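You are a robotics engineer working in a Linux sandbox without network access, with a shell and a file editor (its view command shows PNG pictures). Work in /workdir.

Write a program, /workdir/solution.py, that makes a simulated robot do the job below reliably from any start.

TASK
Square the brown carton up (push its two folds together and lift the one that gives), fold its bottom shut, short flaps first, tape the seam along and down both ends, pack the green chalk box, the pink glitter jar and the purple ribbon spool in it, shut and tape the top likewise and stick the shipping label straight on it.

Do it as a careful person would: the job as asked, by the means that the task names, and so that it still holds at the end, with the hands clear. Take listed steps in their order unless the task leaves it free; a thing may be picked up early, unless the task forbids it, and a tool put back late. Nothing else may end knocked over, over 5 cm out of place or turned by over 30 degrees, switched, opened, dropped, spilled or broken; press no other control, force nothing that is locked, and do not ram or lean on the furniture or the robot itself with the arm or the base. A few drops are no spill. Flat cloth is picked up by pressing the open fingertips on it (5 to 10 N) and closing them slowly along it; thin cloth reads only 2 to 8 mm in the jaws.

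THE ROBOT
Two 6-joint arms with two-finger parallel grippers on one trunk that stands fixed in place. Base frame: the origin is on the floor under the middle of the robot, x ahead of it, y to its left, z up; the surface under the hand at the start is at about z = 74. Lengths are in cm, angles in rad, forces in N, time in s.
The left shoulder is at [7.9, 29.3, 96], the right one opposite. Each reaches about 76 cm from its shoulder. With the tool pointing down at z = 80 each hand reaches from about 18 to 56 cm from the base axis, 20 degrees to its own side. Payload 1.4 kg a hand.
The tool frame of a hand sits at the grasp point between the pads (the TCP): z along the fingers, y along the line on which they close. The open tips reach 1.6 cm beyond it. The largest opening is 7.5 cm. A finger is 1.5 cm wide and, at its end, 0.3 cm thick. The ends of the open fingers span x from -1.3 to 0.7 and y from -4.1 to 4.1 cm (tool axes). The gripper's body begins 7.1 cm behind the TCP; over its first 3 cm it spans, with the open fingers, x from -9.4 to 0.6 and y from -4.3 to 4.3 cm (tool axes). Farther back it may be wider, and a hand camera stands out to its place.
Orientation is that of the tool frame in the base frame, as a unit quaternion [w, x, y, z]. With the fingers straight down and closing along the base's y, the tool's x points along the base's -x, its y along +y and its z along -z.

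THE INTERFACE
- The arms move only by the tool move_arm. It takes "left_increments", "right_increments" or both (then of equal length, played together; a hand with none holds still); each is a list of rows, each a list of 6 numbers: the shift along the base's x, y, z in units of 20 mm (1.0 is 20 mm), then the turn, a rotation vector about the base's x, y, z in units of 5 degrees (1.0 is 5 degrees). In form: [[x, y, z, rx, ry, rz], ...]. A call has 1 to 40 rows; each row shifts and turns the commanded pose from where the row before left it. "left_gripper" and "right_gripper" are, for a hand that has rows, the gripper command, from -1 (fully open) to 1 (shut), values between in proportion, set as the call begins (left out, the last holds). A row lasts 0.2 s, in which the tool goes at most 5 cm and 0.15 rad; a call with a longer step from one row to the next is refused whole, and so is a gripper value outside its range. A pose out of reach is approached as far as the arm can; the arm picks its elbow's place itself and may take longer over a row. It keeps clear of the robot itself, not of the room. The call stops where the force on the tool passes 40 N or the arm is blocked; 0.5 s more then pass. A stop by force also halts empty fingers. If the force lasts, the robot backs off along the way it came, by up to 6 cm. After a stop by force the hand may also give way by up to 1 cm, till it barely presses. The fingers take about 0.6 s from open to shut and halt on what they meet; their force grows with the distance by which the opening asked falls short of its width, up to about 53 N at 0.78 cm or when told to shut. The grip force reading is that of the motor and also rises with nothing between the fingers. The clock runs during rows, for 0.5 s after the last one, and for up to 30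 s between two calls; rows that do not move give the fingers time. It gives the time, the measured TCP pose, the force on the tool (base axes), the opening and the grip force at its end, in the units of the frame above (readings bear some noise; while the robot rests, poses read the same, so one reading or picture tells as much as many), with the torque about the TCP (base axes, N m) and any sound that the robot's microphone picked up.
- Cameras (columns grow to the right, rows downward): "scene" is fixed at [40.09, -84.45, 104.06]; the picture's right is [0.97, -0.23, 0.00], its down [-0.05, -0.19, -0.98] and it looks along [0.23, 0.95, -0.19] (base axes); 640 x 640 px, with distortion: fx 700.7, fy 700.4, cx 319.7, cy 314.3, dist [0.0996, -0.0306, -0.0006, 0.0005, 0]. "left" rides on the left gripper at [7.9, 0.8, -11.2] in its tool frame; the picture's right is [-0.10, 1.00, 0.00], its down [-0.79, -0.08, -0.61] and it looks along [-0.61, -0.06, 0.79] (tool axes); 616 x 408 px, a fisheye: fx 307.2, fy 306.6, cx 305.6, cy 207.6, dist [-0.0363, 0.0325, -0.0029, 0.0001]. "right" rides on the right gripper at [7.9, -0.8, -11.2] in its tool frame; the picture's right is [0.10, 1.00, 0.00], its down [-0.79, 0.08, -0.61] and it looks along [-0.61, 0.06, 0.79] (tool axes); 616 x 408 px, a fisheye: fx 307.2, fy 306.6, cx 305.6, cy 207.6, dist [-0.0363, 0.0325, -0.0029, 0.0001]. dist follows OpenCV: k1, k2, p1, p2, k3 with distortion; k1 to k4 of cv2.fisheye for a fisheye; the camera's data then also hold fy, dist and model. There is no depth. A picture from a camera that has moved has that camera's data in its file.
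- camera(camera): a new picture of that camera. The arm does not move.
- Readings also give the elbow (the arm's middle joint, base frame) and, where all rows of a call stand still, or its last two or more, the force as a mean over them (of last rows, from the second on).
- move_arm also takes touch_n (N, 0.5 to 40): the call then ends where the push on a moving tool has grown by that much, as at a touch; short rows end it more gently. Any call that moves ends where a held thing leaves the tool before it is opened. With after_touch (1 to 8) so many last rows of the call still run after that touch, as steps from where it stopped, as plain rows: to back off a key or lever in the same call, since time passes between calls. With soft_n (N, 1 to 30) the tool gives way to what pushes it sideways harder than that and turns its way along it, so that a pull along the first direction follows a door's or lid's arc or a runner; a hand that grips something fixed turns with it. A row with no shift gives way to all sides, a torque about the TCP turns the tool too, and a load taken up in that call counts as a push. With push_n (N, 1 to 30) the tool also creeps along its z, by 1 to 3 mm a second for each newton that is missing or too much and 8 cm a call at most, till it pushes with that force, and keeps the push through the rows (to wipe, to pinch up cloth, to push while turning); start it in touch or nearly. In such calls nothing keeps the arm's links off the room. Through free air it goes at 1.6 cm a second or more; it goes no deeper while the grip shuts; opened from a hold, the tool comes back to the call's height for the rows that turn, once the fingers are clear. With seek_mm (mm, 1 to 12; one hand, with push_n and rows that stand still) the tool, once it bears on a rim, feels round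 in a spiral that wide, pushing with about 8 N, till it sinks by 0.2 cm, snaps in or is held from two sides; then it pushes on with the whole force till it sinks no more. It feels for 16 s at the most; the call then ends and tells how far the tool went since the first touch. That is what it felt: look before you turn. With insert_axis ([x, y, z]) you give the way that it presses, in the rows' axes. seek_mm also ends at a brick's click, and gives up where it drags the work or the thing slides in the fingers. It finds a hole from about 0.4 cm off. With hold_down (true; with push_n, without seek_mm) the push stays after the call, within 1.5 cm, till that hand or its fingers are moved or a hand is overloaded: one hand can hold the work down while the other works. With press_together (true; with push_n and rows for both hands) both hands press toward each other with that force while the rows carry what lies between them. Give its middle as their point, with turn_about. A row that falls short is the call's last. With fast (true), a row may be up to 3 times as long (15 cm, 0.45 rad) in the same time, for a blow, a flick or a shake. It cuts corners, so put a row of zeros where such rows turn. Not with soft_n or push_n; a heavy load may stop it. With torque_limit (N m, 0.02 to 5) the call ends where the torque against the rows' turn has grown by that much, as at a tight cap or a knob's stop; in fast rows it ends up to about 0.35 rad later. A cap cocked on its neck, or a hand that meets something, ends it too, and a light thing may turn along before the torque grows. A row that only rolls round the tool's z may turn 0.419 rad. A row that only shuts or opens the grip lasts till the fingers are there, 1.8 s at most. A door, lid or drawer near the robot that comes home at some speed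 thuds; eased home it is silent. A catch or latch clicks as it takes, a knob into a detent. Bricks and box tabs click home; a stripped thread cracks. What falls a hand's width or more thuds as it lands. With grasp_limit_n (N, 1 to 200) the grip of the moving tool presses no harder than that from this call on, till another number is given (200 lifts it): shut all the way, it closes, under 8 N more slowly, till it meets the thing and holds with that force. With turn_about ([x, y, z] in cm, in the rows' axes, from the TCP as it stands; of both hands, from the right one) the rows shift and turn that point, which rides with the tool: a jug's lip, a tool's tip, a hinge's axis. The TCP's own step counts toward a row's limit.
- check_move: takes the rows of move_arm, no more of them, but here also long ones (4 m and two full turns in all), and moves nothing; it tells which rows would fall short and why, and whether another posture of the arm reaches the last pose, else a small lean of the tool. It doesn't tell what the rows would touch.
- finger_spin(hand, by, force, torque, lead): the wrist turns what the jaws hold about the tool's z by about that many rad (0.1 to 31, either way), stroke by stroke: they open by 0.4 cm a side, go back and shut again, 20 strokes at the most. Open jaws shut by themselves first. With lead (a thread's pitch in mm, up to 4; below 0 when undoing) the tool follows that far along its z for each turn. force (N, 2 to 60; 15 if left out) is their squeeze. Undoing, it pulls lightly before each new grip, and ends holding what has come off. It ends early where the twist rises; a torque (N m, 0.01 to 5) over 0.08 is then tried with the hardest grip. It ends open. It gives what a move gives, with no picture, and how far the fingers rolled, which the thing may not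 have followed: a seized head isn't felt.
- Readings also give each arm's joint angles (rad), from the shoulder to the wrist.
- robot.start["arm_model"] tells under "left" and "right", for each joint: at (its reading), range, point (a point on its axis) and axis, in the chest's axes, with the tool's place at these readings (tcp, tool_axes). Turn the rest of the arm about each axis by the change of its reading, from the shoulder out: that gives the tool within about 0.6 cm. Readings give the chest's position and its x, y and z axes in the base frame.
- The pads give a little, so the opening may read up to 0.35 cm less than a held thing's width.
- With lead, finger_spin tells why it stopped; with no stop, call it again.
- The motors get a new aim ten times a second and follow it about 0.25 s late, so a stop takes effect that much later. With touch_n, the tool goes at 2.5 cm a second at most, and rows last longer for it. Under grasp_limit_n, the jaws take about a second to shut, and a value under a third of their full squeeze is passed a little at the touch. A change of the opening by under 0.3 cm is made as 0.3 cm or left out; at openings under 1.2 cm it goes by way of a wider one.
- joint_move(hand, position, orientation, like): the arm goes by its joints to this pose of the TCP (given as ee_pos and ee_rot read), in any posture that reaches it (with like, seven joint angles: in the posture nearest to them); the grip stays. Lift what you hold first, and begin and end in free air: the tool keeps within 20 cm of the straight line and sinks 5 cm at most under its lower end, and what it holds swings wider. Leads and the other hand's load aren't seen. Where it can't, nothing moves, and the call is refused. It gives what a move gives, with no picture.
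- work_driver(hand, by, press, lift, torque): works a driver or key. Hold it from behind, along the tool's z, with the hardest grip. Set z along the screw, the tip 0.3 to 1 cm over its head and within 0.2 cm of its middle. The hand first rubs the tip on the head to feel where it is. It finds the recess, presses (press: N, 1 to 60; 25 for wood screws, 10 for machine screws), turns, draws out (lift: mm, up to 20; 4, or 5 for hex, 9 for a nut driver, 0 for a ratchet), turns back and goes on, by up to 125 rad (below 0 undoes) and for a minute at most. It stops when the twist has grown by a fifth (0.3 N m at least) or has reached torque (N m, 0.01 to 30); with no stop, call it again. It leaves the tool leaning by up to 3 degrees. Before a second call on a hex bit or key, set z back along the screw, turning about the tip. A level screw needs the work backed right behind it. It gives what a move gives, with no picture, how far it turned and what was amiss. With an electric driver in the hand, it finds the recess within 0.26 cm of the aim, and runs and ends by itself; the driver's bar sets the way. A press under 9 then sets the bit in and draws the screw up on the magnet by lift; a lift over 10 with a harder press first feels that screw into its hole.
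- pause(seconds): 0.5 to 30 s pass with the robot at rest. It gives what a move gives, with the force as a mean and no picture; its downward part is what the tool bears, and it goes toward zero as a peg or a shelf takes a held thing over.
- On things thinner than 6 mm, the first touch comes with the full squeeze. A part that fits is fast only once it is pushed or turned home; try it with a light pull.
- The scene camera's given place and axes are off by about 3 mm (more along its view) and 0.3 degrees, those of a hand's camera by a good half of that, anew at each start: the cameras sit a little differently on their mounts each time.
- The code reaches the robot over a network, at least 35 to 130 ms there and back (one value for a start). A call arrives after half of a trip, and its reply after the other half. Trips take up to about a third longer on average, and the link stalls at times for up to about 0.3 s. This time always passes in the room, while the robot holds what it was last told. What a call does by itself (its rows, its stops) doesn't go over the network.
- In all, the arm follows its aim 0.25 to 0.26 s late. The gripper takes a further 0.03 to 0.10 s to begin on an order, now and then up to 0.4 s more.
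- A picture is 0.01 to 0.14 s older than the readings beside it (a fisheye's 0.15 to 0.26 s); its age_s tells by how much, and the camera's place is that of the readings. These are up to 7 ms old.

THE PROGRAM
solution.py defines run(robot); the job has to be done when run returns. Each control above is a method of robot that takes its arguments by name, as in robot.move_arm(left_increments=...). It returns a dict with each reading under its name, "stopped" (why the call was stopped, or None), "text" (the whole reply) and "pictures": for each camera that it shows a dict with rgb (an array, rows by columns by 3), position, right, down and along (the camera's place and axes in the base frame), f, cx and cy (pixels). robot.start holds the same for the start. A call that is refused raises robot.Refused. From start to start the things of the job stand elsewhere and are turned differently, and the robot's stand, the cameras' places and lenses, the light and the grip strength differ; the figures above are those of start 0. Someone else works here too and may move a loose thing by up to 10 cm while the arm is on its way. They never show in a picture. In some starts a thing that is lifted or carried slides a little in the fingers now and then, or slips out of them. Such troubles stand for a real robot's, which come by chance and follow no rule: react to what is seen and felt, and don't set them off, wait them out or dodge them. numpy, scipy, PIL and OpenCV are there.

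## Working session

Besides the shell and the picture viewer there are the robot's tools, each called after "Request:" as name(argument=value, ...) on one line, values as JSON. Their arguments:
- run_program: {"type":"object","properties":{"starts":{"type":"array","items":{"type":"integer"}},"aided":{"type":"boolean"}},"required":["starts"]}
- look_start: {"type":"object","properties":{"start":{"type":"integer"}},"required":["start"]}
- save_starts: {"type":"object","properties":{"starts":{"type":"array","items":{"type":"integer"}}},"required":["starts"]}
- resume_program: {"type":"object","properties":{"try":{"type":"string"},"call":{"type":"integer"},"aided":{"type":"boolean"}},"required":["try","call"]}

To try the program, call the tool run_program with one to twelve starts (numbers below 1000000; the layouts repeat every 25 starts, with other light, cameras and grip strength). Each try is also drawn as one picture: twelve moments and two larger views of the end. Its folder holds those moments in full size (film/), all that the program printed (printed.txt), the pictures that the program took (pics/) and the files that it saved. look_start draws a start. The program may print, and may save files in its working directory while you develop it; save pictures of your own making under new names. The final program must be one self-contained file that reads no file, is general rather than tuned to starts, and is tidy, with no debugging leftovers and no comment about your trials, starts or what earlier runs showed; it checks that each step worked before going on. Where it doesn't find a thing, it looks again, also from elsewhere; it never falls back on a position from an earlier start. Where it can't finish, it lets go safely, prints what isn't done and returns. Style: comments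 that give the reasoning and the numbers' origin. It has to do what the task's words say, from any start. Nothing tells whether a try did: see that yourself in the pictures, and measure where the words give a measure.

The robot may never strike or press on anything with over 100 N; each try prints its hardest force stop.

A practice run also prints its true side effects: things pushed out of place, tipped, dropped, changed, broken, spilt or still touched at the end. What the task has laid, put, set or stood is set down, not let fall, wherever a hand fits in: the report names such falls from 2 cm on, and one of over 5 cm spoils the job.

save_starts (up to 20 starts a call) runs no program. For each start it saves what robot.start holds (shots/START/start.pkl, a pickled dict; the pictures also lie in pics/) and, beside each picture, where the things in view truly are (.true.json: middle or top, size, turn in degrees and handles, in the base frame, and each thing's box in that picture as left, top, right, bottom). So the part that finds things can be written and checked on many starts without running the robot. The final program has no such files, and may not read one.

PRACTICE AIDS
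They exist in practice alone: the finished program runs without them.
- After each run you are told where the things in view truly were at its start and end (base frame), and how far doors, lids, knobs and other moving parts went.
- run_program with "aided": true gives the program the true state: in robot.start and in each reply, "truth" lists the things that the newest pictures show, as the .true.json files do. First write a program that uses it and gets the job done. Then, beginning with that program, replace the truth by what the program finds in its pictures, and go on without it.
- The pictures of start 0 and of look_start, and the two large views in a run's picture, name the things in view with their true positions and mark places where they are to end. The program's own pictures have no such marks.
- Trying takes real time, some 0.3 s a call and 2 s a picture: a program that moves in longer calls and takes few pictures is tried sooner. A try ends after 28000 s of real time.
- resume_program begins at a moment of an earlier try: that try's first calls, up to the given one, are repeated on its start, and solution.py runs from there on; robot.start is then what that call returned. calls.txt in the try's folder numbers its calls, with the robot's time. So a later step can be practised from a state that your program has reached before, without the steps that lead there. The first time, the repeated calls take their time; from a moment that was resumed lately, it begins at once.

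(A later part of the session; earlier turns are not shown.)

```bash
cd /workdir; cat src/60_tape.py src/70_pack.py
```

```text
# ---------------------------------------------------------------- the tape gun
# Frame: origin on the table under the pressure roller as the gun lies on its side plate,
# x from the handle to the head, y toward the blade and the roll.

ROLLER, MIDPLANE, HANDLE = 1.2, 2.9, 2.2  # the roller's radius, the middle plane's height, the handle's width
GUN_WEIGHT, GUN_MIDDLE = 3.5, vec(-12, 5, MIDPLANE)
GUN_BALLS = np.array([(0, 0, z, 1.4) for z in (-1.6, 0, 1.6)] + [(-3, 1.5, z, 1.8) for z in (-1.2, 1.2)]
                     + [(-10.5 + 2.8 * cosd(t), 6.2 + 2.8 * sind(t), 0, 2.9) for t in range(0, 360, 45)]
                     + [(x, 3.35, 0, 1.9) for x in np.arange(-28.5, -14, 2.5)]) + (0, 0, MIDPLANE, 0)


def on_handle(x, lean, camera_to_head=False):
    return Pose((x, 3.35, MIDPLANE - 0.4), axes(vec(sind(lean), 0, -cosd(lean)), y=-Y if camera_to_head else Y))


# Only the working grip lets the wrist lead the gun along the seam, but it takes a gun only near by and
# turned to the left. The others reach ever farther, and hold it ever farther from its weight.
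WORK_GRIP = on_handle(-19, 10, True)
CARRY_GRIPS = [on_handle(*at) for at in ((-21.5, 10), (-21.5, 25), (-22, 40), (-24, 48))]


def carry_grip(rig, *places):
    """The first grip in which the gun is easily reached at all these places, or else the best."""
    return max(CARRY_GRIPS, key=lambda grip: min(0.15, *(rig.margin("right", place @ grip) for place in places)))


def burden(rig, grip):
    """Tells the right arm that it bears the gun in this grip."""
    arm = rig.arms["right"]
    arm.holds, arm.held = ("gun", grip), placed(grip.inv(), GUN_BALLS)
    arm.weight, arm.weight_at, arm.push_at = GUN_WEIGHT, grip.inv()(GUN_MIDDLE), grip.inv()(MIDPLANE * Z)


def take_gun(rig, choose):
    find(rig, "gun", "right")
    grip = close_in(rig, "right", "gun", choose, 6.0, hover=7)
    rig.homes.setdefault("gun", rig.things["gun"])
    rig.grip("right", 0, grasp_limit_n=200)
    st(rig, 'gun', 'right')  # DEV
    if not -0.4 < rig.gap("right") - HANDLE < 0.7:
        raise Trouble("missed the gun's handle")
    burden(rig, grip)
    del rig.room["gun"]
    rise(rig, "right", 5, speed=1.0)
    showgun(rig, grip)  # DEV


def lay_gun(rig, place):
    grip = rig.arms["right"].holds[1]
    travel(rig, "right", eased(rig, "right", place @ grip + 4 * Z), speed=2.2)
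    rig.settle("right")
    showgun(rig, grip)  # DEV
    rig.go("right", eased(rig, "right", place @ grip), speed=0.6)
    rig.arms["right"].empty()
    put(rig, "gun", place)
    rig.go("right", rig.aim("right"))  # the arm no longer bears its weight
    rig.grip("right", 6.0)
    showerr(rig, "gun", place)  # DEV
    rise(rig, "right", 7)
    showerr(rig, "gun", place)  # DEV


def move_gun(rig, place):
    for _ in range(3):
        if alike(rig.things["gun"], place, 2.5, 8):
            return
        take_gun(rig, lambda gun: carry_grip(rig, gun, place))
        lay_gun(rig, place)
        find(rig, "gun", "right")
    raise Trouble("the gun does not come to lie where it should")


def measure_grip(rig):
    """How the gun truly sits in the working grip, from the rims of its roll and core in the hand's camera."""
    def grip(dx, dy, dz, pitch):
        return WORK_GRIP.turned(rot(Y, pitch), WORK_GRIP.p) + (dx, dy, dz)

    def misses(numbers):
        return ((view.project((tool @ grip(*numbers).inv())(points)) - pixels) * normals).sum(1)

    view, tool, ring, numbers = rig.look("right"), rig.where("right"), circle(1, 0, 90), np.zeros(4)
    warmth = view.chroma[..., 0] - view.chroma[..., 1]
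    for reach in (35, 15, 7, 4):
        gun, found = tool @ grip(*numbers).inv(), []
        # Glare may bleach the roll, so its blue core leads.
        for radius, channel in [(3.75, -warmth)] + [(5.5, warmth)] * (reach < 10):
            rim = radius * ring + (-10.5, 6.2, 5.3)
            pixels, normals, sharp = view.edges(channel, gun(rim), ring @ gun.R.T, np.cross(Z, ring) @ gun.R.T, reach, 0.1)
            found.append((rim[sharp], pixels[sharp], normals[sharp]))
        points, pixels, normals = map(np.concatenate, zip(*found))
        if len(points) < 15:
            raise Trouble("the gun is not in the hand as it should be")
        numbers = least_squares(lambda numbers: np.r_[misses(numbers), reach * numbers * (0, 1, 1, 0.03)], numbers, loss="soft_l1").x
    note("  grip", numbers, len(points), np.median(np.abs(misses(numbers))))  # DEV
    numbers[1:] -= (numbers[1], 0, 1.2)  # what a gun that sits true reads, by the dark seam round its core
    burden(rig, grip(*numbers))
    if not alike(grip(*numbers), WORK_GRIP, 1.6, 7):
        raise Trouble("the gun has slid in the fingers")
    return grip(*numbers)


def gun_tool(x, z, lean, grip=WORK_GRIP):
    """The tool, in the carton's top frame, with the roller at (x, z) and the handle leaning lean
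    degrees the way it goes."""
    along, toward_blade = vec(-sind(lean), 0, -cosd(lean)), vec(-cosd(lean), 0, sind(lean))
    return Pose((x, 0, z), np.column_stack([along, toward_blade, np.cross(along, toward_blade)])) @ Pose(-MIDPLANE * Z) @ grip


AT_WALL = HALF[0] + ROLLER
TAIL = -4.1  # where the strip ends on each end wall: short of the other seam's strip
# The left hand on the far flap, low beside the gun's way and rolled so that its camera passes over the feeder.
BRACE = tip_at(vec(6, -5.6, 0), aslant(-51, 64) @ rot(Z, -55), EDGE)


def tape_seam(rig, carton):
    """Rolls one strip up the right end, along the seam and down the left end, where the blade cuts
    it. The left hand holds the flaps down, then the carton against the roller's push. Once the tape
    sticks the strip is finished come what may, as breaking off would tear it."""
    top, arm = carton.top(), rig.arms["right"]

    def roll(x, z, lean, ahead, down, rest=0):
        held = vec(0, 0, rig.arms["left"].push[2]) - 0.6 * ahead * top.R[:, 0]
        rig.play({"right": rig.line("right", top @ gun_tool(x, z, lean, grip), speed=0.5, spin=0.05), "left": [rig.aim("left")]},
                 pushes={"right": top.R @ vec(ahead, 0, -down), "left": held}, rest=rest)
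        at = top.inv()(rig.where("right")(arm.push_at))
        note(f'#{rig.robot.n}', f1((x, z, lean, ahead, down)), 'at', f1(at), 'box', f1((top.inv() @ true_box(rig)).p[:2]), rig.reply.get('heard', ''), flapstr(rig.robot.truth)[10:24])  # DEV
        return at

    def lay(x, z, lean, ahead, down, rest=0, presses=(1, 1.2, 1.4)):
        """The tape sticks only under some 3 N, and then it is heard to rip off the roll; else press harder."""
        rig.sounds = ""
        for harder in presses:
            at = roll(x, z, lean, harder * ahead, harder * down, rest)
            if "snap" in rig.sounds:
                raise Trouble("the tape has torn")
            if "rip" in rig.sounds:
                break
            rest = 2
        return at

    travel(rig, "right", top @ gun_tool(-15, TAIL, -10), speed=2.2, rest=2)
    grip = measure_grip(rig)
    hold_shut(rig, carton)
    roll(-AT_WALL - 0.9, TAIL, -10, 0, 0)
    rig.settle("right", point=arm.push_at)
    showgun(rig, grip)  # DEV
    roll(-AT_WALL, TAIL, -10, 0, 0)
    lay(-AT_WALL, TAIL, -10, 5, 0, rest=2)
    if "rip" not in rig.sounds:
        raise Trouble("the tape does not catch on the end wall")
    x, _, z = lay(-AT_WALL, -1.4, -10, 5, 0)
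    # Over the edge the roller springs forward, 1.2 cm for each newton; it goes on from where it has got to.
    for z in np.arange(max(z + 0.4, -0.8), 3, 0.4):
        if x > -9.0:  # the long flaps begin 0.7 cm short of the wall
            break
        x = roll(-AT_WALL + max(0, z - 0.4), z, -10, 2.8, 0)[0]
    arm.aim, arm.push = top @ gun_tool(x, ROLLER, -10, grip), -5 * Z
    lay(x + 0.4, ROLLER, -10, 0.3, 5.5, rest=2)  # the tape tears if it is drawn over 4 cm without sticking
    lay(max(-4, x + 2), ROLLER, -10, 0.3, 5.5)
    carton.flaps[:] = 90
    rig.play({"left": [rig.aim("left")] * 2}, pushes={"left": NO_PUSH})
    rig.go("left", rig.aim("left") + (3 * Z + 2 * top.R[:, 0]), speed=1)
    rig.go("left", top @ BRACE + 3 * Z, top @ BRACE + 1.5 * Z, gap=0)
    rig.go("left", top @ BRACE, speed=0.5)
    rig.play({"left": [top @ BRACE] * 3}, pushes={"left": -9.5 * Z})
    lay(2, ROLLER, 20, 0.3, 5.5)
    z = lay(8.5, ROLLER, 55, 0.3, 5.5)[2]
    for x in np.arange(9.2, 14.5, 0.5):
        if z < 0:
            break
        z = roll(x, ROLLER, 55, 0.3, 4.5)[2]
    roll(AT_WALL, -1.5, 55, -3, 0.5)
    roll(AT_WALL, -1.6, 55, -5, 0)
    lay(AT_WALL, TAIL, 55, -5, 0, presses=(1, 1.15))  # any harder would push the carton from under the brace
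    # Raising the handle by some 20 degrees brings the blade onto the tape.
    for lean in (27, 18, 10):
        roll(AT_WALL, TAIL, lean, -3.5, 0)
        if "snap" in rig.sounds:
            break
    roll(AT_WALL, TAIL, lean, 0, 0)
    roll(AT_WALL + 3, TAIL, 27, 0, 0)
    rig.go("right", top @ gun_tool(AT_WALL + 4, 3, 27, grip), speed=1)
    rig.play({"left": [rig.aim("left")] * 2}, pushes={"left": NO_PUSH})
    rig.shift("left", 5 * Z)
    rig.room["carton"] = carton.block()


def shows(views, face, spots, beside):
    """The share of the spots on a face of the carton (a frame, z outward) that look unlike the bare card
    beside each in any view, as glare may hide that in one. None if most of them are out of sight."""
    points = face(np.stack([spots, *beside]))
    seen, unlike = np.zeros((2, len(spots)), bool)
    for view in views:
        if unit(view.pose.p - face.p) @ face.R[:, 2] > 0.45:  # seen more aslant, the tape's sheen hides its colour
            clear, *looks = (view.sample(channel, points.reshape(-1, 3)).reshape(points.shape[:2])
                             for channel in (1.0 - view.hidden, np.log(view.light), *view.chroma.transpose(2, 0, 1)))
            looks, clear = np.stack(looks, 2), clear.min(0) > 0.9
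            seen |= clear
            # Sheen may make the tape as light and as blue as card, but it stays redder (by 0.1 in log R/G).
            # So weighted, tape and label differ from card by 0.25 and more, card from card by under 0.15.
            unlike |= clear & (np.linalg.norm((looks[0] - looks[1:]) * (1, 2.5, 1), axis=2).min(0) > 0.16)
    return unlike[seen].mean() if seen.mean() > 0.6 else None


def check_tape(views, carton):
    """The strip must lie on both flaps all along, and run 3 cm down the ends, as far as these are in view."""
    top = carton.top()
    faces = [(top, np.arange(-9, 9.1, 1))] + [(top @ Pose(g * HALF[0] * X, rot(Y, 90 * g)), g * np.arange(1, 3.1, 0.4)) for g in (1, -1)]
    for face, xs in faces:
        spots = np.array([(x, y, 0) for x in xs for y in (-0.8, 0.8)])
        share = shows(views, face, spots, [spots * (1, 0, 0) + y * Y for y in (-5, 5)])
        note("  tape", share)  # DEV
        if share is not None and share < 0.6:
            raise Trouble("the tape does not cover the seam and both ends")


# ---------------------------------------------------------------- the things to pack
# Frame of each: origin under its middle, x along its length.

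PACKING_LEANS, MOVING_LEANS = (-10, -20), (-20, -30, -10, 5, 20, 35, 48)


def packed(x, y, z, bearing, sideways, endways):
    return Pose((x, y, z), exp(np.radians([sideways, endways, 0])) @ rot(Z, bearing) @ DOWN)


# Where the tool lets each go, in the carton's frame. The hand with its camera is longer than the
# carton, so it leans away from the camera, which then clears the flaps.
# They stand in a row with the tall jar in the middle, where the short flaps do not reach down.
PACKED = {"chalk box": packed(-7.7, 0, 5.3, 0, -4, 11), "glitter jar": packed(2.3, -1.2, 5.7, 180, -7, -11),
          "ribbon spool": packed(7.3, 1.0, 5.7, 185, 4, -6)}


def item_grip(name, bearing, lean):
    """Tool pose, in a thing's frame, whose fingertips reach 1.5 cm down its sides. The chalk box
    is taken near one end, so that the rest of it lies under the palm."""
    along = 2.0 * (name == "chalk box") - max(0, lean - 20) / 35  # fingers that lie flat reach past the middle
    at = rot(Z, bearing) @ vec(along, 0, ITEMS[name][2] - 1.5)
    return Pose(at, aslant(bearing, lean)) @ Pose((0.3, 0, -1.6 + abs(lean) / 90))


def grip_ease(rig, side, name, tool):
    if rig.margin(side, tool) < 0.02:
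        return -1.0
    return min(1.5, ease(rig, side, [tool, eased(rig, side, tool + 6 * Z)], ignore=(name, "table", "other arm")))


def handiest(rig, side, name, pose, leans):
    """The ease of the best grip on a thing at pose, and that grip; of equals, the earlier lean."""
    best = (-9, None)
    for lean in leans:
        grips = [item_grip(name, bearing, lean) for bearing in range(0, 360, 180 if name == "chalk box" else 15)]
        option = max(((grip_ease(rig, side, name, pose @ grip), grip) for grip in grips), key=lambda option: option[0])
        if option[0] > best[0] + 0.1:
            best = option
        if best[0] > 1.0:
            break
    return best


def holding(rig, side, name):
    return -0.7 < rig.gap(side) - ITEMS[name][1] < 0.4


def check_hold(rig, side):
    name = rig.arms[side].holds[0]
    if not holding(rig, side, name):
        raise Trouble(f"lost the {name}")


def take_item(rig, side, name, leans):
    def choose(pose):
        score, grip = handiest(rig, side, name, pose, leans)
        if score < -0.4:  # the balls round the hand are that much too large
            raise Trouble(f"the {name} is out of reach")
        return grip

    park(rig, OTHER[side])
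    grip = close_in(rig, side, name, choose, 7.5)
    rig.grip(side, 0, grasp_limit_n=20)  # thirty times their weight, and short of denting them
    st(rig, name, side); showitem(rig, name, side)  # DEV
    if not holding(rig, side, name):
        raise Trouble(f"missed the {name}")
    del rig.room[name]
    arm = rig.arms[side]
    arm.holds = name, grip
    arm.held = placed(grip.inv(), np.array([(x * (ITEMS[name][0] - 4.6), 0, 1.5, 3.0) for x in (-0.5, 0.5)]))
    rise(rig, side, 6)
    check_hold(rig, side)
    return grip


def let_go(rig, side, height):
    arm = rig.arms[side]
    check_hold(rig, side)
    rig.grip(side, ITEMS[arm.holds[0]][1] + 0.9, grasp_limit_n=200)
    arm.empty()
    rise(rig, side, height, speed=1.2)


def set_down(rig, side, place):
    name, grip = rig.arms[side].holds
    travel(rig, side, eased(rig, side, place @ grip + 5 * Z))
    rig.go(side, place @ grip + 2 * Z)
    rig.settle(side)
    rig.go(side, place @ grip + -0.2 * Z, speed=0.5)
    let_go(rig, side, 6)
    put(rig, name, place)


def packing_way(rig, name, place):
    """Straight down, but 1.4 cm farther from the end wall till the thing is inside."""
    inward = -1.4 * np.sign(PACKED[name].p[0]) * (name != "glitter jar") * X
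    return [eased(rig, "left", place @ (PACKED[name] + (h * Z + (h > 3) * inward))) for h in (18, 14, 11, 8, 5, 2.5, 0)]


def pack_item(rig, name, carton):
    take_item(rig, "left", name, PACKING_LEANS)
    way = packing_way(rig, name, carton.place)
    travel(rig, "left", way[0])
    confirm(rig, carton)
    rig.go("left", way[1])
    rig.settle("left")
    check_hold(rig, "left")
    rig.go("left", *way[2:], speed=0.8)
    st(rig, 'in', 'left'); showbox(rig); showitem(rig, name)  # DEV
    let_go(rig, "left", 16)
    showitem(rig, name)  # DEV
```

```bash
cd /workdir; cat src/75_label.py src/80_plan.py
```

```text
# ---------------------------------------------------------------- the label

LABEL_Y = 3.4  # beside the seam, as on the leaflet
PINCH, DROOP = 3.2, 25  # from the label's middle to where it is held, and the degrees by which it then hangs down
SLANTS = 0, 15, -15, 30, -30, 38, 45, -45, 52, -60


def label_grip(slant):
    """The left hand, in the frame of the point where it pinches the label flat, slant degrees off the label's length."""
    return tip_at(np.zeros(3), rot(Y, 15) @ rot(Z, slant) @ axes(X, y=Z))


def pinched(x, y, z):
    """That point over the carton, the label hanging toward the right end."""
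    return Pose((x, y, z), rot(Z, 180))


def thumb(x, z):
    return tip_at(vec(x, LABEL_Y, z), aslant(150, 30), EDGE)


def label_at(views, carton, pinch, droop):
    """How far the label is from where it should be, if it is meant to reach out from the frame pinch and to
    droop so many degrees: a pose in that frame, or None if it is not there. In the arms' shadow it is as
    grey as the table, so only that part of it counts which is seen against the carton."""
    def model(x, y, yaw):
        return [((pinch @ Pose((x, y, 0), rot(Z, yaw) @ rot(Y, droop)))(LABEL * (1, 1, 0) + PINCH * X), "paper")]

    for view in views:
        outline = cv2.convexHull(view.project(carton.middle()(cuboid(0.4 - HALF, HALF - 0.4))).astype(np.int32))
        within = cv2.fillConvexPoly(np.zeros_like(view.hidden), outline, 1) > view.hidden
        view.tints["paper"] = within * np.clip(3 - 16 * np.linalg.norm(view.chroma, axis=2), -1, 1).astype(np.float32)
    (x, y, yaw), quality = fit(patches_of(views, pinch(PINCH * X), 9), model, [np.zeros(3)], vec(1, 1, 8))
    note("  label seen", x, y, yaw, quality)  # DEV
    return Pose((x, y, 0), rot(Z, yaw)) if quality > 0.6 and np.hypot(x, y) < 4 else None


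def peeling_way(feeder, slant):
    """The left hand before the label, round it, and as it draws it off."""
    tool = feeder @ Pose((-PINCH, 0, 7.5)) @ label_grip(slant)
    return [tool + -5 * tool.R[:, 2], tool] + [tool + feeder.R @ by for by in (vec(-4, 0, 1.5), vec(-9, 0, 5.5))]


def peelings(rig):
    """For each slant, the ease of taking the label but for the carton, and the balls that the arm takes up."""
    for slant in SLANTS:
        way = peeling_way(rig.things["feeder"], slant)
        if min(rig.margin("left", pose) for pose in way) > 0:
            yield (slant, ease(rig, "left", way, 2.5, [*rig.room, "other arm"]),
                   np.vstack([arm_balls("left", inverse("left", pose)[0], hand_balls(2.5)) for pose in way]))


def best_peeling(rig, options, place):
    """The ease and the slant of the best of them beside the carton at place, on which the same grip
    must lay the label; of equals, the straightest."""
    laying = place @ pinched(PINCH, LABEL_Y, 2 * HALF[2] + 4)
    return max(((min(0.8, score, to_block(swept, place + HALF[2] * Z, HALF) / 2, 4 * rig.margin("left", laying @ label_grip(slant))), slant)
                for slant, score, swept in options), key=lambda option: option[0], default=(-9, 0))


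def take_label(rig, carton):
    """Pinches the end that stands out over the feeder's peeling edge, and draws the label off."""
    park(rig, "right")
    feeder = find(rig, "feeder", "left")
    slant = best_peeling(rig, peelings(rig), carton.place)[1]
    before, around, *off = peeling_way(feeder, slant)
    travel(rig, "left", before, gap=3.8)
    rig.settle("left")
    for back in (0, 0.6, 1.2):
        rig.go("left", around + -back * feeder.R[:, 0], speed=0.8, rest=2)
        rig.settle("left", within=0.4)
        rig.grip("left", 0)
        st(rig, f'label {slant}', 'left'); showlabel(rig, rig.things["feeder"])  # DEV
        if rig.gap("left") < 0.15:  # with the feeder's edge between them, the jaws read 0.35 cm
            break
        rig.grip("left", 2.5)
    else:
        raise Trouble("the fingers catch on the feeder")
    arm = rig.arms["left"]
    arm.holds = "label", label_grip(slant)
    arm.held = placed(label_grip(slant).inv(), np.array([(2.5, 0, -1, 3.5), (5.5, 0, -3, 3.5)]))
    rig.go("left", *off, speed=0.5)


def dab(rig, top, x):
    """Presses the label down with the right hand's fingertips: wiping would drag the carton along."""
    travel(rig, "right", eased(rig, "right", top @ thumb(x, 3)), gap=3.0)
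    rig.go("right", top @ thumb(x, 0), speed=0.6)
    rig.play({"right": [top @ thumb(x, 0)] * 3}, pushes={"right": -6 * Z}, rest=2)


def end_dab(rig):
    rig.play({"right": [rig.aim("right")] * 2}, pushes={"right": NO_PUSH})
    rise(rig, "right", 3, speed=0.7)


def lay_label(rig, carton):
    """Lays the label's hanging end on the carton, pins it with the right hand and lets go of the other end."""
    top, arm = carton.top(), rig.arms["left"]
    grip = arm.holds[1]

    def at(x, z):
        return top @ pinched(x, LABEL_Y - 0.3, z)

    travel(rig, "left", at(2.8, 7) @ grip)
    rig.settle("left")
    confirm(rig, carton)
    views = islice(outlooks(rig, "right", top(vec(-1, LABEL_Y, 4)), (26, 33), (20, 40), ["carton"]), 3)
    off = next(filter(None, (label_at([view], carton, rig.where("left") @ grip.inv(), DROOP) for view in views)), None)
    showlabel(rig, top)  # DEV
    if not off:
        arm.empty()
        raise Trouble("the label is not in the fingers")
    if not alike(off, Pose(), 0.8, 3):  # more than the measure's own error
        grip = off.inv() @ grip
        rig.go("left", at(2.8, 7) @ grip, speed=0.5)
    confirm(rig, carton)
    rig.go("left", at(2.8, 3.5) @ grip, at(3.1, 1.2) @ grip, speed=0.45, rest=2)
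    showlabel(rig, top)  # DEV
    arm.empty()
    carton.labelled = True
    dab(rig, top, -3.5)
    rig.grip("left", 1.5)
    rig.go("left", at(8, 2) @ grip, speed=0.5)
    end_dab(rig)
    park(rig, "left")


def press_label(rig, carton):
    for x in (0, 3.5):
        dab(rig, carton.top(), x)
        end_dab(rig)
    showlabel(rig, carton.top())  # DEV
    views = see_carton(rig, carton)
    off = label_at(views, carton, carton.top() @ pinched(PINCH, LABEL_Y, 0), 0)
    if not off:
        carton.labelled = False
        raise Trouble("the label is not on the carton")
    if not alike(off, Pose(), 3, 7):
        print("The label sticks, but not straight.")


# ---------------------------------------------------------------- where to work
# Each stage needs both arms in certain poses round the carton. Its place is chosen so that these
# are in easy reach and clear of the feeder and the leaflet; loose things in the way are moved.

STAYING = "feeder", "label", "leaflet"


def dots(block):
    """A block as points, for measuring its distance from other blocks."""
    pose, half = block
    points = np.array(list(product(*[np.linspace(-h, h, int(h / 2) + 2) for h in half])))
    return np.column_stack([pose(points), np.zeros(len(points))])


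def on_table(rig, points):
    """How far the outermost of the points is inside the table's edges."""
    return (TABLE_HALF - np.abs(rig.things["table"].inv()(points)[:, :2])).min()


def judge(rig, tools, solids):
    """For tools (side, pose, the hand's balls) and solid blocks: how well they fit in, as for ease
    but less a little for each loose thing in the way, and the balls that they take up."""
    margin = 10 * min(rig.margin(side, pose) for side, pose, _ in tools)
    if margin < 0:
        return margin - 9, None
    arms = np.vstack([arm_balls(side, inverse(side, pose)[0], hand)[:-4] for side, pose, hand in tools])
    swept = np.vstack([arms, *map(dots, solids)])
    room = min(to_block(swept, *rig.room[name]) for name in STAYING)
    room = min(from_trunk(arms), max(room, (room + 1) / 2))  # a thing may be grazed; the robot refuses to graze itself
    crowd = sum(to_block(swept, *rig.room[name]) < 1.5 for name in ("gun", *ITEMS) if name in rig.room)
    return min(margin, room / 2, 1.2) - 0.08 * crowd, swept


def choose(what, options):
    """options: (score, balls, place). The best place and its balls."""
    score, swept, place = max(options, key=lambda option: option[0], default=(0, None, None))
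    if swept is None:
        raise Trouble(f"there is no room to {what}")
    note("  place to", what, numbers_of(place), score)  # DEV
    return place, swept


def work_needs(place, sealed):
    """What shutting the bottom and turning the carton over takes, or, once that is sealed, the top and the label."""
    hand, carton = hand_balls(4), Carton(place)
    carton.lying, carton.sealed = False, sealed
    lid, with_gun = carton.lid(), np.vstack([hand, placed(WORK_GRIP.inv(), GUN_BALLS)])
    left = [*(long_flap_tool(g, angle) for g in (1, -1) for angle in (0, 76)), BRACE, holding_tool(0, 34), holding_tool(7.5, 34)]
    tools = [("left", lid @ pose, hand) for pose in left]
    tools += [(side, lid @ short_flap_tool(side, angle), hand) for side in SIDES for angle in (0, OVERBEND)]
    tools += [("right", lid @ gun_tool(*at), with_gun) for at in ((-15, TAIL, -10), (-AT_WALL, 1, -10), (AT_WALL, TAIL, 55), (15, 3, 27))]
    if sealed:
        tools += [("left", lid @ pinched(x, LABEL_Y, 1) @ label_grip(0), hand) for x in (3, 8)]
        tools += [("right", lid @ thumb(x, 0), hand) for x in (-3.5, 3.5)]
    else:
        for carton.lying in (False, True):
            tools += [(side, pose @ pivot_grip(side, carton.lying, out), hand) for side in SIDES for pose in turning_way(carton, place)[::3] for out in (0, 3)]
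    return tools, [(place + 9 * Z, vec(HALF[0], HALF[1] if sealed else 12, 9))]


def choose_work(rig, sealed):
    """The seam points at the left arm, at about 137 degrees: only then do gun and left hand pass each other."""
    options, peeling, best = [], list(peelings(rig)), vec(50, -14.5) if sealed else vec(46.5, -13)
    for dx, dy, yaw in product(np.arange(-4, 4.1, 1), np.arange(-6, 6.1, 1.5), (134, 137, 140)):
        place = flat(*best + (dx, dy), yaw)
        score, swept = judge(rig, *work_needs(place, sealed))
        if sealed:
            score -= 0.6 * max(0, 0.6 - best_peeling(rig, peeling, place)[0])
        overhang = max(0, 0.5 - on_table(rig, place(cuboid(-HALF, HALF))))
        options.append((score - 0.3 * overhang - 0.03 * np.hypot(dx, dy) - 0.02 * abs(yaw - 137), swept, place))
    return choose("fold and tape", options)


def open_block(place):
    """The block that the carton takes up with its bottom shut and its top open."""
    return place + 8.7 * Z, vec(*HALF[:2], 8.7)


def choose_packing(rig, works):
    options, hand = [], hand_balls(6)
    for x, y, yaw in product(range(36, 52, 2), range(-12, 5, 2), range(30, 80, 10)):
        place = flat(x, y, yaw)
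        tools = [("left", place @ pose + h * Z, hand) for pose in PACKED.values() for h in (0, 11)]
        if min(rig.margin(*tool[:2]) for tool in tools) > 0:
            way = [work.toward(place, t) for work in works for t in (0.33, 0.67, 1)]
            tools += [("right", max((pose @ grip for grip in flap_grips(HALF[2] + CREASE)[::5]), key=lambda tool: rig.margin("right", tool)), hand)
                      for pose in way[:4]]
            score, swept = judge(rig, tools, map(open_block, way[:5]))
            overhang = max(0, 2.5 - on_table(rig, place(cuboid(-HALF, HALF) / 2)))
            options.append((score - 0.3 * overhang - 0.01 * np.hypot(x - 42, y + 4) - 0.003 * abs(yaw - 50), swept, place))
    return choose("pack", options)


def squaring_needs(place):
    tools = [("left", place @ fold_tool("left", FOLD + out, up), hand_balls(0)) for out, up in ((0, 0), (0.9, -0.5), (0.9, 3.5), (4, 1), (8, 10))]
    tools += [("right", place @ fold_tool("right", -FOLD - 0.9, up), hand_balls(1)) for up in (-0.5, 3.5)]
    tools += [("right", place @ rising_fold(angle), hand_balls(3)) for angle in (45, 90, 125)]
    return tools, [block_at("flat carton", place), (place @ Pose((12, 0, 11)), vec(14, 12.1, 3.5))]


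def free_spots(rig, swept, blocks):
    """Places for a thing to pack, clear of swept and the blocks. The table's near left corner
    comes first: there may be little room."""
    corner = rig.things["table"]((6 - TABLE_HALF[0], TABLE_HALF[1] - 6, 0))
    for x, y in sorted(product(range(24, 62, 2), range(-24, 46, 2)), key=lambda at: np.hypot(at[0] - max(corner[0], 32), at[1] - min(corner[1], 32))):
        spot = vec(x, y, TABLE + 1.5, 2.6)[None]
        if on_table(rig, spot[:, :3]) > 4 and min(to_block(spot, *block) for block in blocks) > 3 and (swept is None or to_balls(swept, spot) > 2):
            yield x, y


def choose_squaring(rig, work, needed):
    """The raised fold must be on the robot's right; the less the carton has to be slid, the better."""
    now, options = rig.things["flat carton"], []
    for place in [now] + [flat(*n) for n in product(range(42, 56, 3), range(-31, -6, 3), (numbers_of(now)[2], *range(70, 126, 11)))]:
        tools, solids = squaring_needs(place)
        if on_table(rig, place(np.array([X, -X]) * (FOLD + 1))) > 2 and place.R[1, 0] > 0.8:
            score, swept = judge(rig, tools, solids + [block_at("flat carton", pose) for pose in sliding_way(now, place)[1:-1]])
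            if swept is not None and place is not now:  # sliding may end a little off
                ends = [place + 1.5 * off for off in (X, -X, Y, -Y)] + [place @ Pose(R=rot(Z, off)) for off in (4, -4)]
                score = min(score, 0.6 + min(judge(rig, *squaring_needs(end))[0] for end in ends))
            # The robot may take an arm for blocked once a joint yields by some 0.2 rad.
            strain = max(np.abs(torques(side, inverse(side, pose)[0], 16 * place.R[:, 0], TIP) / STIFFNESS)[:4].max() for side, pose, _ in tools[::5])
            score -= 5 * max(0, strain - 0.14)
            shift, turn = np.linalg.norm(place.p - now.p), np.linalg.norm(log(place.R @ now.R.T))
            options.append((score - 0.01 * shift - 0.1 * turn - 0.1 * (shift > 1) - 0.1 * (turn > 0.01), swept, place))
    # Of these the best from which the carton can be stood up, and which leaves the things room (15 spots each).
    fit_for = []
    for score, swept, place in sorted(options, key=lambda option: -option[0]):
        if swept is None or score < max([option[0] for option in fit_for], default=-9):
            break
        way = standing_way(rig, Carton(place @ Pose(SQUARED * X)), work)
        if way:
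            stand_score, more = judge(rig, [(way[0], pose, hand_balls(6)) for pose in way[1][::4]], [])
            swept = swept if more is None else np.vstack([swept, more])
            room = sum(y > -10 for _, y in free_spots(rig, np.vstack([swept, needed]), [rig.room[name] for name in STAYING]))
            fit_for.append((score + min(0, stand_score - 0.5) + 0.03 * min(0, room - 50), swept, place))
    return choose("square the carton", fit_for)


def gun_places(rig, swept, grips):
    """Options, as for choose, to lay the gun clear of swept where it can be taken in those grips."""
    for x, y, yaw in product(range(38, 75, 3), range(-70, -39, 3), range(-24, 100, 12)):
        place = flat(x, y, yaw) @ Pose(-BLOCKS["gun"][0].p * (1, 1, 0))
        score, more = judge(rig, [("right", place @ grip + h * Z, hand_balls(6)) for grip in grips for h in (0, 5)], [block_at("gun", place)])
        if more is not None:
            # It lies on its side plate; the handle may stand out over the table's edge.
            support = on_table(rig, place(np.array([(0, 0, 0), (-10.5, 11.7, 0), (-16, 3.4, 0)]))) / 4
            score = min(score, to_block(swept, *block_at("gun", place)) / 2, support)
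            yield score - 0.005 * np.linalg.norm(place.p - rig.things["gun"].p), more, place


def clear_item(rig, name, swept, packing, needed):
    """Moves a thing till its place has the best grade to be had, which must be the needed one at least:
    1 if the left hand reaches it, 2 if it is also clear of swept, 3 if it can be packed from there
    while the carton stands at packing."""
    def grade(pose, least=0):
        clear, later = to_block(swept, *block_at(name, pose)) > 1.5, copy(rig)
        later.room = {**rig.room, "carton": open_block(packing)}
        if clear and handiest(later, "left", name, pose, PACKING_LEANS)[0] > 0.6:
            return 3
        return 1 + clear if least <= 1 + clear and handiest(rig, "left", name, pose, MOVING_LEANS)[0] > 0.3 else 0

    def places(side, grip, least):
        others = [block for other, block in rig.room.items() if other != name]
        for spot, yaw in product(free_spots(rig, swept if least > 1 else None, others), range(0, 360, 20)):
            pose = flat(*spot, yaw)
            if (grip_ease(rig, side, name, pose @ grip) > 0.6 and grade(plain(name, pose), least) >= least
                    and min(to_block(dots(block_at(name, pose)), *block) for block in others) > 2):
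                yield pose

    def better(side, grip):
        return next((place for least in range(3, grade(rig.things[name]), -1) for place in places(side, grip, least)), None)

    for _ in range(4):
        ways = {side: handiest(rig, side, name, rig.things[name], MOVING_LEANS) for side in SIDES}
        side = "left" if ways["left"][0] > min(0.3, ways["right"][0]) else "right"
        if not better(side, ways[side][1]):
            break
        grip = take_item(rig, side, name, MOVING_LEANS)
        place = better(side, grip) or rig.things[name]
        note("  moves", name, side, numbers_of(rig.things[name]), numbers_of(place), grade(place))  # DEV
        set_down(rig, side, place)
    if grade(rig.things[name]) < needed:
        raise Trouble(f"found no place for the {name}")
```

```bash
cd /workdir; cat src/90_main.py; cat tools/exp_all.py; cat src/dev.py
```

```text
# ---------------------------------------------------------------- the job
# Each step looks at what is there and does what is still missing, so it can be taken again.

class Job:
    def __init__(self, rig):
        self.rig, self.carton = rig, None

    def look_round(self):
        survey(self.rig)

    def make_room(self):
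        rig = self.rig
        self.works, working = zip(*(choose_work(rig, sealed) for sealed in (False, True)))
        self.packing, packing = choose_packing(rig, self.works)
        self.swept = np.vstack([*working, packing])
        self.squaring, squaring = choose_squaring(rig, self.works[0], self.swept)
        everything = np.vstack([self.swept, squaring, dots(rig.room["flat carton"])])
        # The nearest things first: they may bar the way to the others.
        for name in sorted(ITEMS, key=lambda name: np.hypot(*(rig.things[name].p[:2] - (6, 30)))):
            clear_item(rig, name, everything, self.packing, 2)
        # The gun is turned on the table for the working grip; at once if it is in the way anyhow.
        grip = carry_grip(rig, rig.things["gun"])
        self.stage, _ = choose("lay the gun", gun_places(rig, self.swept, (grip, WORK_GRIP)))
        if to_block(squaring, *rig.room["gun"]) < 1.5:
            both = [option for option in gun_places(rig, everything, (grip, WORK_GRIP)) if option[0] > 0.85]
            grips = [other for other in CARRY_GRIPS if other is grip or min(rig.margin("right", place @ other) for place in (rig.things["gun"], self.stage)) > 0.15]
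            aside, _ = choose("lay the gun aside", both or [option for grip in grips for option in gun_places(rig, everything, [grip])])
            self.stage = aside if both else self.stage
            move_gun(rig, aside)

    def square(self):
        rig = self.rig
        if "flat carton" in rig.room:
            for _ in range(8):
                now = measure_flat(rig)
                if alike(now, self.squaring, 2.2, 7) and judge(rig, *squaring_needs(now))[0] > (0.1 if alike(now, self.squaring, 0.8, 3) else 0.4):
                    break
                drag_flat(rig, self.squaring)
            else:
                raise Trouble("the flat carton does not slide into place")
            self.carton = square_up(rig)
        see_carton(rig, self.carton)

    def stand(self):
        rig, carton = self.rig, self.carton
        if carton.lying:
            # All the way from the work place to the packing place is clear.
            stand_up(rig, carton, [self.works[0].toward(self.packing, t) for t in (0, 0.33, 0.67, 1)])
            see_carton(rig, carton)
        if carton.lying:
            raise Trouble("the carton still lies")

    def bring(self, place, cm, degrees):
        """Carries the open carton to place; each try may leave it a little more off."""
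        for slack in (1, 1, 1.3, 1.6, 2):
            if alike(self.carton.place, place, slack * cm, slack * degrees):
                return
            carry_carton(self.rig, self.carton, place)
            see_carton(self.rig, self.carton)
        raise Trouble("the carton does not come to stand where it should")

    def align(self):
        """With its long flaps bent the carton cannot be carried, but pushed back to its heading."""
        for _ in range(3):
            turn = heading(self.carton.place.R.T @ self.works[self.carton.sealed].R[:, 0])
            if abs(turn) < 8:
                return
            nudge(self.rig, self.carton, np.clip(turn, -20, 20))
            see_carton(self.rig, self.carton)

    def fold(self):
        rig, carton = self.rig, self.carton
        for _ in range(7):
            if carton.flaps[2:].max() < 20:
                self.bring(self.works[carton.sealed], 1.8, 4)
            else:
                self.align()
            if carton.flaps[:2].min() < 60:
                fold_short(rig, carton)
            elif carton.flaps[2:].min() < 30:  # the open fingers reach over the edge of one that leans so far
                crease_long(rig, carton, -1 if carton.flaps[3] < 30 else 1)
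            else:
                return
            see_carton(rig, carton)
        raise Trouble("the flaps do not stay folded")

    def tape(self):
        rig, carton = self.rig, self.carton
        self.fold()  # a failed try may have bent a flap back
        park(rig, "left")
        move_gun(rig, self.stage)
        take_gun(rig, lambda gun: WORK_GRIP)
        tape_seam(rig, carton)
        lay_gun(rig, self.stage)
        views = see_carton(rig, carton)
        dump_views(f'tape{int(carton.sealed)}.pkl', views, carton=carton)  # DEV
        if carton.flaps[2:].min() < 70:
            raise Trouble("the tape does not hold the flaps")
        check_tape(views, carton)
        carton.flaps[:], carton.taped = 90, True

    def turn_over(self):
        rig, carton = self.rig, self.carton
        halfway = self.works[0] @ Pose(-3 * Y)  # it lies 3 cm beyond the work place, so as to end there
        for _ in range(5):
            if carton.sealed and not carton.lying:
                return
            if carton.lying and not alike(carton.place, halfway, 5, 15):  # both hands cannot get at it there
                self.stand()
            else:
                if not carton.lying:
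                    self.align()
                quarter_turn(rig, carton, self.works[0] if carton.lying else halfway)
                see_carton(rig, carton)
        raise Trouble("the carton does not turn over")

    def pack(self):
        rig, carton = self.rig, self.carton
        for name in ITEMS:
            # A thing that has slipped from the fingers over the carton's opening is in it, too.
            if name in rig.room and (np.abs(carton.place.inv()(rig.things[name].p))[:2] > HALF[:2] - 2).any():
                self.bring(self.packing, 2.5, 8)
                if handiest(rig, "left", name, rig.things[name], MOVING_LEANS)[0] < 0.6:  # the carton bars the way to it
                    self.bring(self.works[1], 2.5, 8)
                    clear_item(rig, name, self.swept, self.packing, 2)
                    self.bring(self.packing, 2.5, 8)
                clear_item(rig, name, dots(rig.room["carton"]), carton.place, 3)
                pack_item(rig, name, carton)
                see_carton(rig, carton)
            rig.room.pop(name, None)

    def label(self):
        rig, carton = self.rig, self.carton
        if not carton.labelled:
            if not rig.arms["left"].holds:
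                self.align()
                take_label(rig, carton)
            lay_label(rig, carton)
        press_label(rig, carton)

    def tidy(self):
        rig = self.rig
        park(rig, "left")
        if "gun" in rig.homes:
            home = dots(block_at("gun", rig.homes["gun"]))
            if any(to_block(home, *block) < 0 for name, block in rig.room.items() if "carton" in name):
                raise Trouble("the carton is in the gun's place")
            move_gun(rig, rig.homes["gun"])
        park(rig, "right")

    def let_go(self):
        """After trouble: frees the hands, puts back what they carry and takes them out of the way."""
        rig = self.rig
        back_off(rig)
        for side, arm in rig.arms.items():
            name = arm.holds and arm.holds[0]
            if name == "gun" and abs(rig.gap(side) - HANDLE) < 0.4:
                lay_gun(rig, rig.things[name])
            elif name in ITEMS and holding(rig, side, name):
                set_down(rig, side, rig.things[name])
            elif name and name != "label":
                # It has slipped out, and is looked for from under the hand on.
                fallen = rig.where(side) @ arm.holds[1].inv()
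                put(rig, name, flat(*numbers_of(fallen)))
                arm.empty()
        for side in SIDES:
            park(rig, side)


STEPS = [("find the things", Job.look_round), ("make room", Job.make_room), ("square the carton", Job.square),
         ("stand it up", Job.stand), ("fold its bottom", Job.fold), ("tape its bottom", Job.tape),
         ("turn it over", Job.turn_over), ("pack it", Job.pack), ("fold its top", Job.fold), ("tape its top", Job.tape),
         ("stick the label on", Job.label), ("put the gun back", Job.tidy)]


def take_step(job, what, step):
    """Tries a step up to four times, letting go and looking at the carton anew after each failure."""
    troubles = Trouble, job.rig.robot.Refused
    for attempt in range(4):
        try:
            if attempt and job.carton:
                see_carton(job.rig, job.carton)
            step(job)
            step_note(job, what)  # DEV
            return True
        except troubles as trouble:
            print(f"Could not {what}: {trouble}")
            trouble_note(trouble)  # DEV
        for _ in range(3):
            with suppress(*troubles):
                job.let_go()
                break
    return False


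def work(job, steps):
    """Takes the steps till one fails; the last, which tidies up, in any case."""
    *steps, last = steps
    while steps and take_step(job, *steps[0]):
        del steps[0]
    if not take_step(job, *last):
        steps.append(last)
    print("Not done: " + ", ".join(what for what, _ in steps) if steps else "The carton is packed, taped and labelled.")


def run(robot):
    work(Job(Rig(robot)), STEPS)
def experiment(robot):
    job=Job(Rig(Counted(robot))); steps(job,0,12)


# ======================= development hooks (not in the final program)
import pickle, base64, time, traceback, resource
_T = [time.process_time()]
np.set_printoptions(precision=1, suppress=True, linewidth=200)
_log = open('log.txt', 'w')
def note(*a): print(*[round(float(x), 2) if isinstance(x, (float, np.floating)) else x for x in a], file=_log, flush=True)
f1 = lambda v: ' '.join('%.1f' % x for x in v)
f0 = lambda v: '(' + ' '.join('%d' % round(x) for x in v) + ')'
class Counted:
    def __init__(s, robot, n=0): s.r = robot; s.n = n; s.start = robot.start; s.Refused = robot.Refused; s.truth = {}; s.ever = {}; s.see(robot.start)
    def see(s, r):
        if r.get('truth'):
            s.truth = {t['name'].replace('brown carton ', ''): t for t in r['truth']}; s.ever.update(s.truth)
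    def __getattr__(s, k):
        f = getattr(s.r, k)
        def g(**kw):
            dt = time.process_time() - _T[0]
            if dt > 12: note('  CPU', s.n, dt, 'MB', resource.getrusage(0).ru_maxrss // 1000)
            r = f(**kw); s.n += 1; s.see(r); _T[0] = time.process_time(); return r
        return g
_send = Rig.send
def _send2(self, told, gaps=None, **o):
    try: _send(self, told, gaps, **o)
    except Halted as e: note('  STOP', self.robot.n, str(e)[:140]); raise
    finally:
        for s in told:
            e = (inverse(s, self.arms[s].told)[0] - self.arms[s].read)[:4]
            if np.abs(e).max() > 0.125: note('  ERR', self.robot.n, s, np.round(e, 3).tolist(), [f.name for f in traceback.extract_stack() if f.name not in ('play','_play2','_send2','send','go')][-1])
        snd = [str(v) for k, v in self.reply.items() if 'sound' in k or 'hear' in k]
        if snd and set(snd[0].split(', ')) - {'rip', 'snap'}: note('  SOUND', self.robot.n, snd)
Rig.send = _send2
_play = Rig.play
def _play2(self, paths, *a, **o):
    for s, P in paths.items():
        q, m = min((self.arms[s].joints(p) for p in P), key=lambda x: x[1])
        if m < 0.01: note('  !! margin', self.robot.n, s, m, q)
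    return _play(self, paths, *a, **o)
Rig.play = _play2
def st(rig, tag='', *sides):
    for s in sides or SIDES:
        w = rig.where(s)
        note(f'#{rig.robot.n} {tag} {s[0]} tip', f1(w(TIP)), 'lag', f1(rig.lag(s)), f0(np.degrees(log(w.R @ rig.aim(s).R.T))), 'F', f0(rig.reply[s + '_wrist_force']), 'g', rig.gap(s))
def flapstr(T):
    g = lambda n: '%d' % round(T[n]['now']) if n in T else '-'
    wall = next((T[n]['now'] if n != 'back wall' else 180 - T[n]['now'] for n in ('left wall', 'right wall', 'back wall') if n in T), None)
    return f'wall {wall} B ' + ','.join(g(f'{n} bottom flap') for n in ('left', 'right', 'front', 'back')) + ' T ' + ','.join(g(f'{n} top flap') for n in ('left', 'right', 'front', 'back'))
def angles_(rig): note('     ', flapstr(rig.robot.truth))
def checkpoint(name, job):
    rig = job.rig; robot, reply = rig.robot, rig.reply; rig.robot = None; rig.reply = {k: v for k, v in reply.items() if k != 'pictures'}
    pickle.dump((robot.n, _plain((job, OFFSET.copy(), robot.ever))), open(f'ckpt_{name}.pkl', 'wb')); rig.robot, rig.reply = robot, reply
    note('CKPT', name, robot.n, reply['clock'])
def _plain(o):
    if type(o).__module__ not in ('builtins', 'numpy') and hasattr(o, '__dict__'): return ('__obj__', type(o).__name__, _plain(o.__dict__))
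    if isinstance(o, dict): return {k: _plain(v) for k, v in o.items()}
    if isinstance(o, (list, tuple)): return type(o)(_plain(v) for v in o)
    return o
def _rich(o):
    if isinstance(o, tuple) and len(o) == 3 and isinstance(o[0], str) and o[0] == '__obj__':
        x = object.__new__(globals()[o[1]]); x.__dict__.update(_rich(o[2])); return x
    if isinstance(o, dict): return {k: _rich(v) for k, v in o.items()}
    if isinstance(o, (list, tuple)): return type(o)(_rich(v) for v in o)
    return o
def upgrade(job):
    if not hasattr(job.rig,'homes'): job.rig.homes={'gun':job.gun_home}
    for a in job.rig.arms.values(): a.sure=getattr(a,'sure',True); a.outlook=None
    put(job.rig,'feeder',job.rig.things['feeder']); put(job.rig,'leaflet',job.rig.things['leaflet']); job.rig.doubted=None
    if job.carton: job.carton.labelled=getattr(job.carton,'labelled',False)
def restore(robot):
    n, o = pickle.loads(base64.b64decode(CKPT)); job, OFFSET[:], ever = _rich(o)
    upgrade(job); job.rig.sounds = ''; job.rig.robot = Counted(robot, n); job.rig.robot.ever = {**ever, **job.rig.robot.ever}
    return job
def true_flat(T):
    if 'back wall' not in T: return None
    t = T['back wall']; u = unit(vec(*t['centre'][:2], 0) - vec(*t['pivot'][:2], 0))
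    return flat(*(vec(*t['pivot']) + 17 * u)[:2], heading(u))
def showflat(rig, tag=''):
    t = true_flat(rig.robot.ever)
    if t: note(f'  #{rig.robot.n} flat', numbers_of(rig.things['flat carton']), 'err', numbers_of((t + OFFSET).inv() @ rig.things['flat carton']), tag)
def dump_views(path, views, **more):
    pickle.dump(([{**{k: _plain(x) for k, x in v.__dict__.items() if k not in ('arm','tints','light','chroma')}, 'side': v.arm and v.arm.side} for v in views], _plain(more)), open(path, 'wb'))
def load_views(path, arms=None):
    L, more = pickle.load(open(path, 'rb')); out = []
    for d in L:
        v = object.__new__(View); v.__dict__.update(_rich(d)); v.arm = v.side and (arms[v.side] if arms else Arm(v.side)); v.tints = {}; g = v.grey; v.balance(g); out.append(v)
    return out, _rich(more)
PIV={'front bottom flap':(0,-7.15,-5.1),'back bottom flap':(0,7.15,-5.1),'front top flap':(0,-7.15,5.1),'back top flap':(0,7.15,5.1),
     'right bottom flap':(-10.17,0,-4.7),'left bottom flap':(10.17,0,-4.7),'right top flap':(-10.17,0,4.7),'left top flap':(10.17,0,4.7)}
OFFSET=vec(0,0,0)
def true_box(rig):
    T=rig.robot.truth; k=[n for n in PIV if n in T]; A=[PIV[n] for n in k]; B=[T[n]['pivot'] for n in k]
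    for n,p in (('brown carton',(0,-7.15,0)),('back wall',(0,7.15,0)),('right wall',(-10.17,0,0)),('left wall',(10.17,0,0))):
        if n in T: A.append(p); B.append(T[n]['centre'])
    A,B=np.array(A,float),np.array(B,float)
    if len(A)<3 or np.linalg.svd(A-A.mean(0))[1][1]<1: return Pose()
    wall = next((T[n]['now'] if n != 'back wall' else 180 - T[n]['now'] for n in ('left wall', 'right wall', 'back wall') if n in T), 90)
    A=np.column_stack([A[:,0]+A[:,1]*cosd(wall)*-1,A[:,1]*sind(wall),A[:,2]])
    R=Rotation.align_vectors(B-B.mean(0),A-A.mean(0))[0].as_matrix()
    return Pose(B.mean(0)-R@A.mean(0)+OFFSET,R)
def showbox(rig,tag=''):
    if not rig.robot.truth: return
    b=true_box(rig); note(f'  #{rig.robot.n} {tag} box',f1(b.p),'yaw %.0f'%heading(b.R[:,0]),'z',f0(b.R[:,2]*10),flapstr(rig.robot.truth))
def polar_note(rig,lid,angles):
    out=''
    for s,g in SIDES.items():
        p=lid.inv()(rig.where(s)(vec(0.2,-straddle(s,angles[s])/2,1.6))); u,h=10.17-g*p[0],p[2]+0.4
        out+=' %s(%.0f r%.1f y%.1f)'%(s[0],np.degrees(np.arctan2(u,h)),np.hypot(u,h),p[1])
    return out
def showpivots(rig,pose):
    if not rig.robot.truth: return
    b=true_box(rig); T={'left':vec(-1.3,-2.3,1.6),'right':vec(0.7,-2.3,1.6)}
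    note(f'  #{rig.robot.n} z %.1f'%pose.p[2],'box',f1(pose.inv()(b.p)),'yaw %.0f'%wrap(heading(b.R[:,0])-heading(pose.R[:,0]),180),'tilt %.0f'%heading((pose.R.T@b.R[:,2])[[2,1]]),
         *[f'{s[0]} in box {f1(b.inv()(rig.where(s)(T[s])))} lag {f1(pose.R.T@rig.lag(s,T[s]))}' for s in SIDES])
def compare(rig,carton,quality,views):
    b=true_box(rig); m=carton.middle()
    note(f'  #{rig.robot.n} SEE',f1(numbers_of(carton.place)),'LS'[not carton.lying],'sh %.0f'%carton.shear,f0(carton.flaps),'q %.2f'%quality,
         *(('| err',f1(m.inv()(b.p)),'%.0f'%wrap(heading(b.R[:,0])-heading(m.R[:,0]),180),flapstr(rig.robot.truth)) if rig.robot.truth else ()))
    dump_views(f'see_{rig.robot.n}.pkl',views,carton=carton,truth=rig.robot.truth)
NAMES={'chalk box':'green chalk box','glitter jar':'pink glitter jar','ribbon spool':'purple ribbon spool'}
def showitem(rig,name,side='left'):
    t=rig.robot.truth.get(NAMES[name])
    if t: note('   ',name,'in box',f1(true_box(rig).inv()(vec(*t['centre'])+OFFSET)+5.2*Z),'tilt',t.get('tilt'),'in hand',f1(rig.where(side).inv()(vec(*t['centre'])+OFFSET)))
def showerr(rig,name,now):
    t=rig.robot.truth.get({**NAMES,'gun':'blue tape gun'}[name])
    if t and now is not None:
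        c=now((-14.15,5.05,0)) if name=='gun' else now.p
        note('      err',f1((rig.where('right' if name=='gun' else 'left').R.T@((c-vec(*t['centre'])-OFFSET)*(1,1,0)))[:2]),'yaw %.1f'%wrap(heading(now.R[:,0])-t['yaw'],180) if name in SHAPES else '')
def showgun(rig,grip):
    t=rig.robot.truth.get('blue tape gun')
    if t: g=rig.where('right')@grip.inv(); note('    gun centre off',f1(g.inv()(vec(*t['centre'])+OFFSET)-(-14.15,5.05,2.9)),'yaw',t['yaw'],'tilt',t['tilt'])
def showlabel(rig,L):
    t=rig.robot.truth.get('shipping label')
    if t: note(f'  #{rig.robot.n}','label',f1(L.inv()(vec(*t['centre'])+OFFSET)),'yaw',wrap(t['yaw']+90-heading(L.R[:,0]),180),t['tilt'],t['foot_top_z'])
def trouble_note(e):
    note('TROUBLE', str(e)[:150], [f'{f.name}:{f.line[:40]}' for f in traceback.extract_tb(e.__traceback__)[2:] if f.name not in ('play','_play2','_send2','send','go')])
def step_note(job, what):
    k = [w for w, _ in STEPS].index(what)
    if k == 0 and true_flat(job.rig.robot.ever):
        OFFSET[:] = job.rig.things['flat carton'].p - true_flat(job.rig.robot.ever).p; note('offset', OFFSET)
    checkpoint(str(k + 1), job); note('=====', k + 1, STEPS[k + 1][0] if k < 11 else 'END')
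def steps(job, first, last): work(job, STEPS[first:last])
def run(robot):
    try: experiment(robot)
    except Exception as e: note('CRASH', repr(e)[:150]); trouble_note(e)
```

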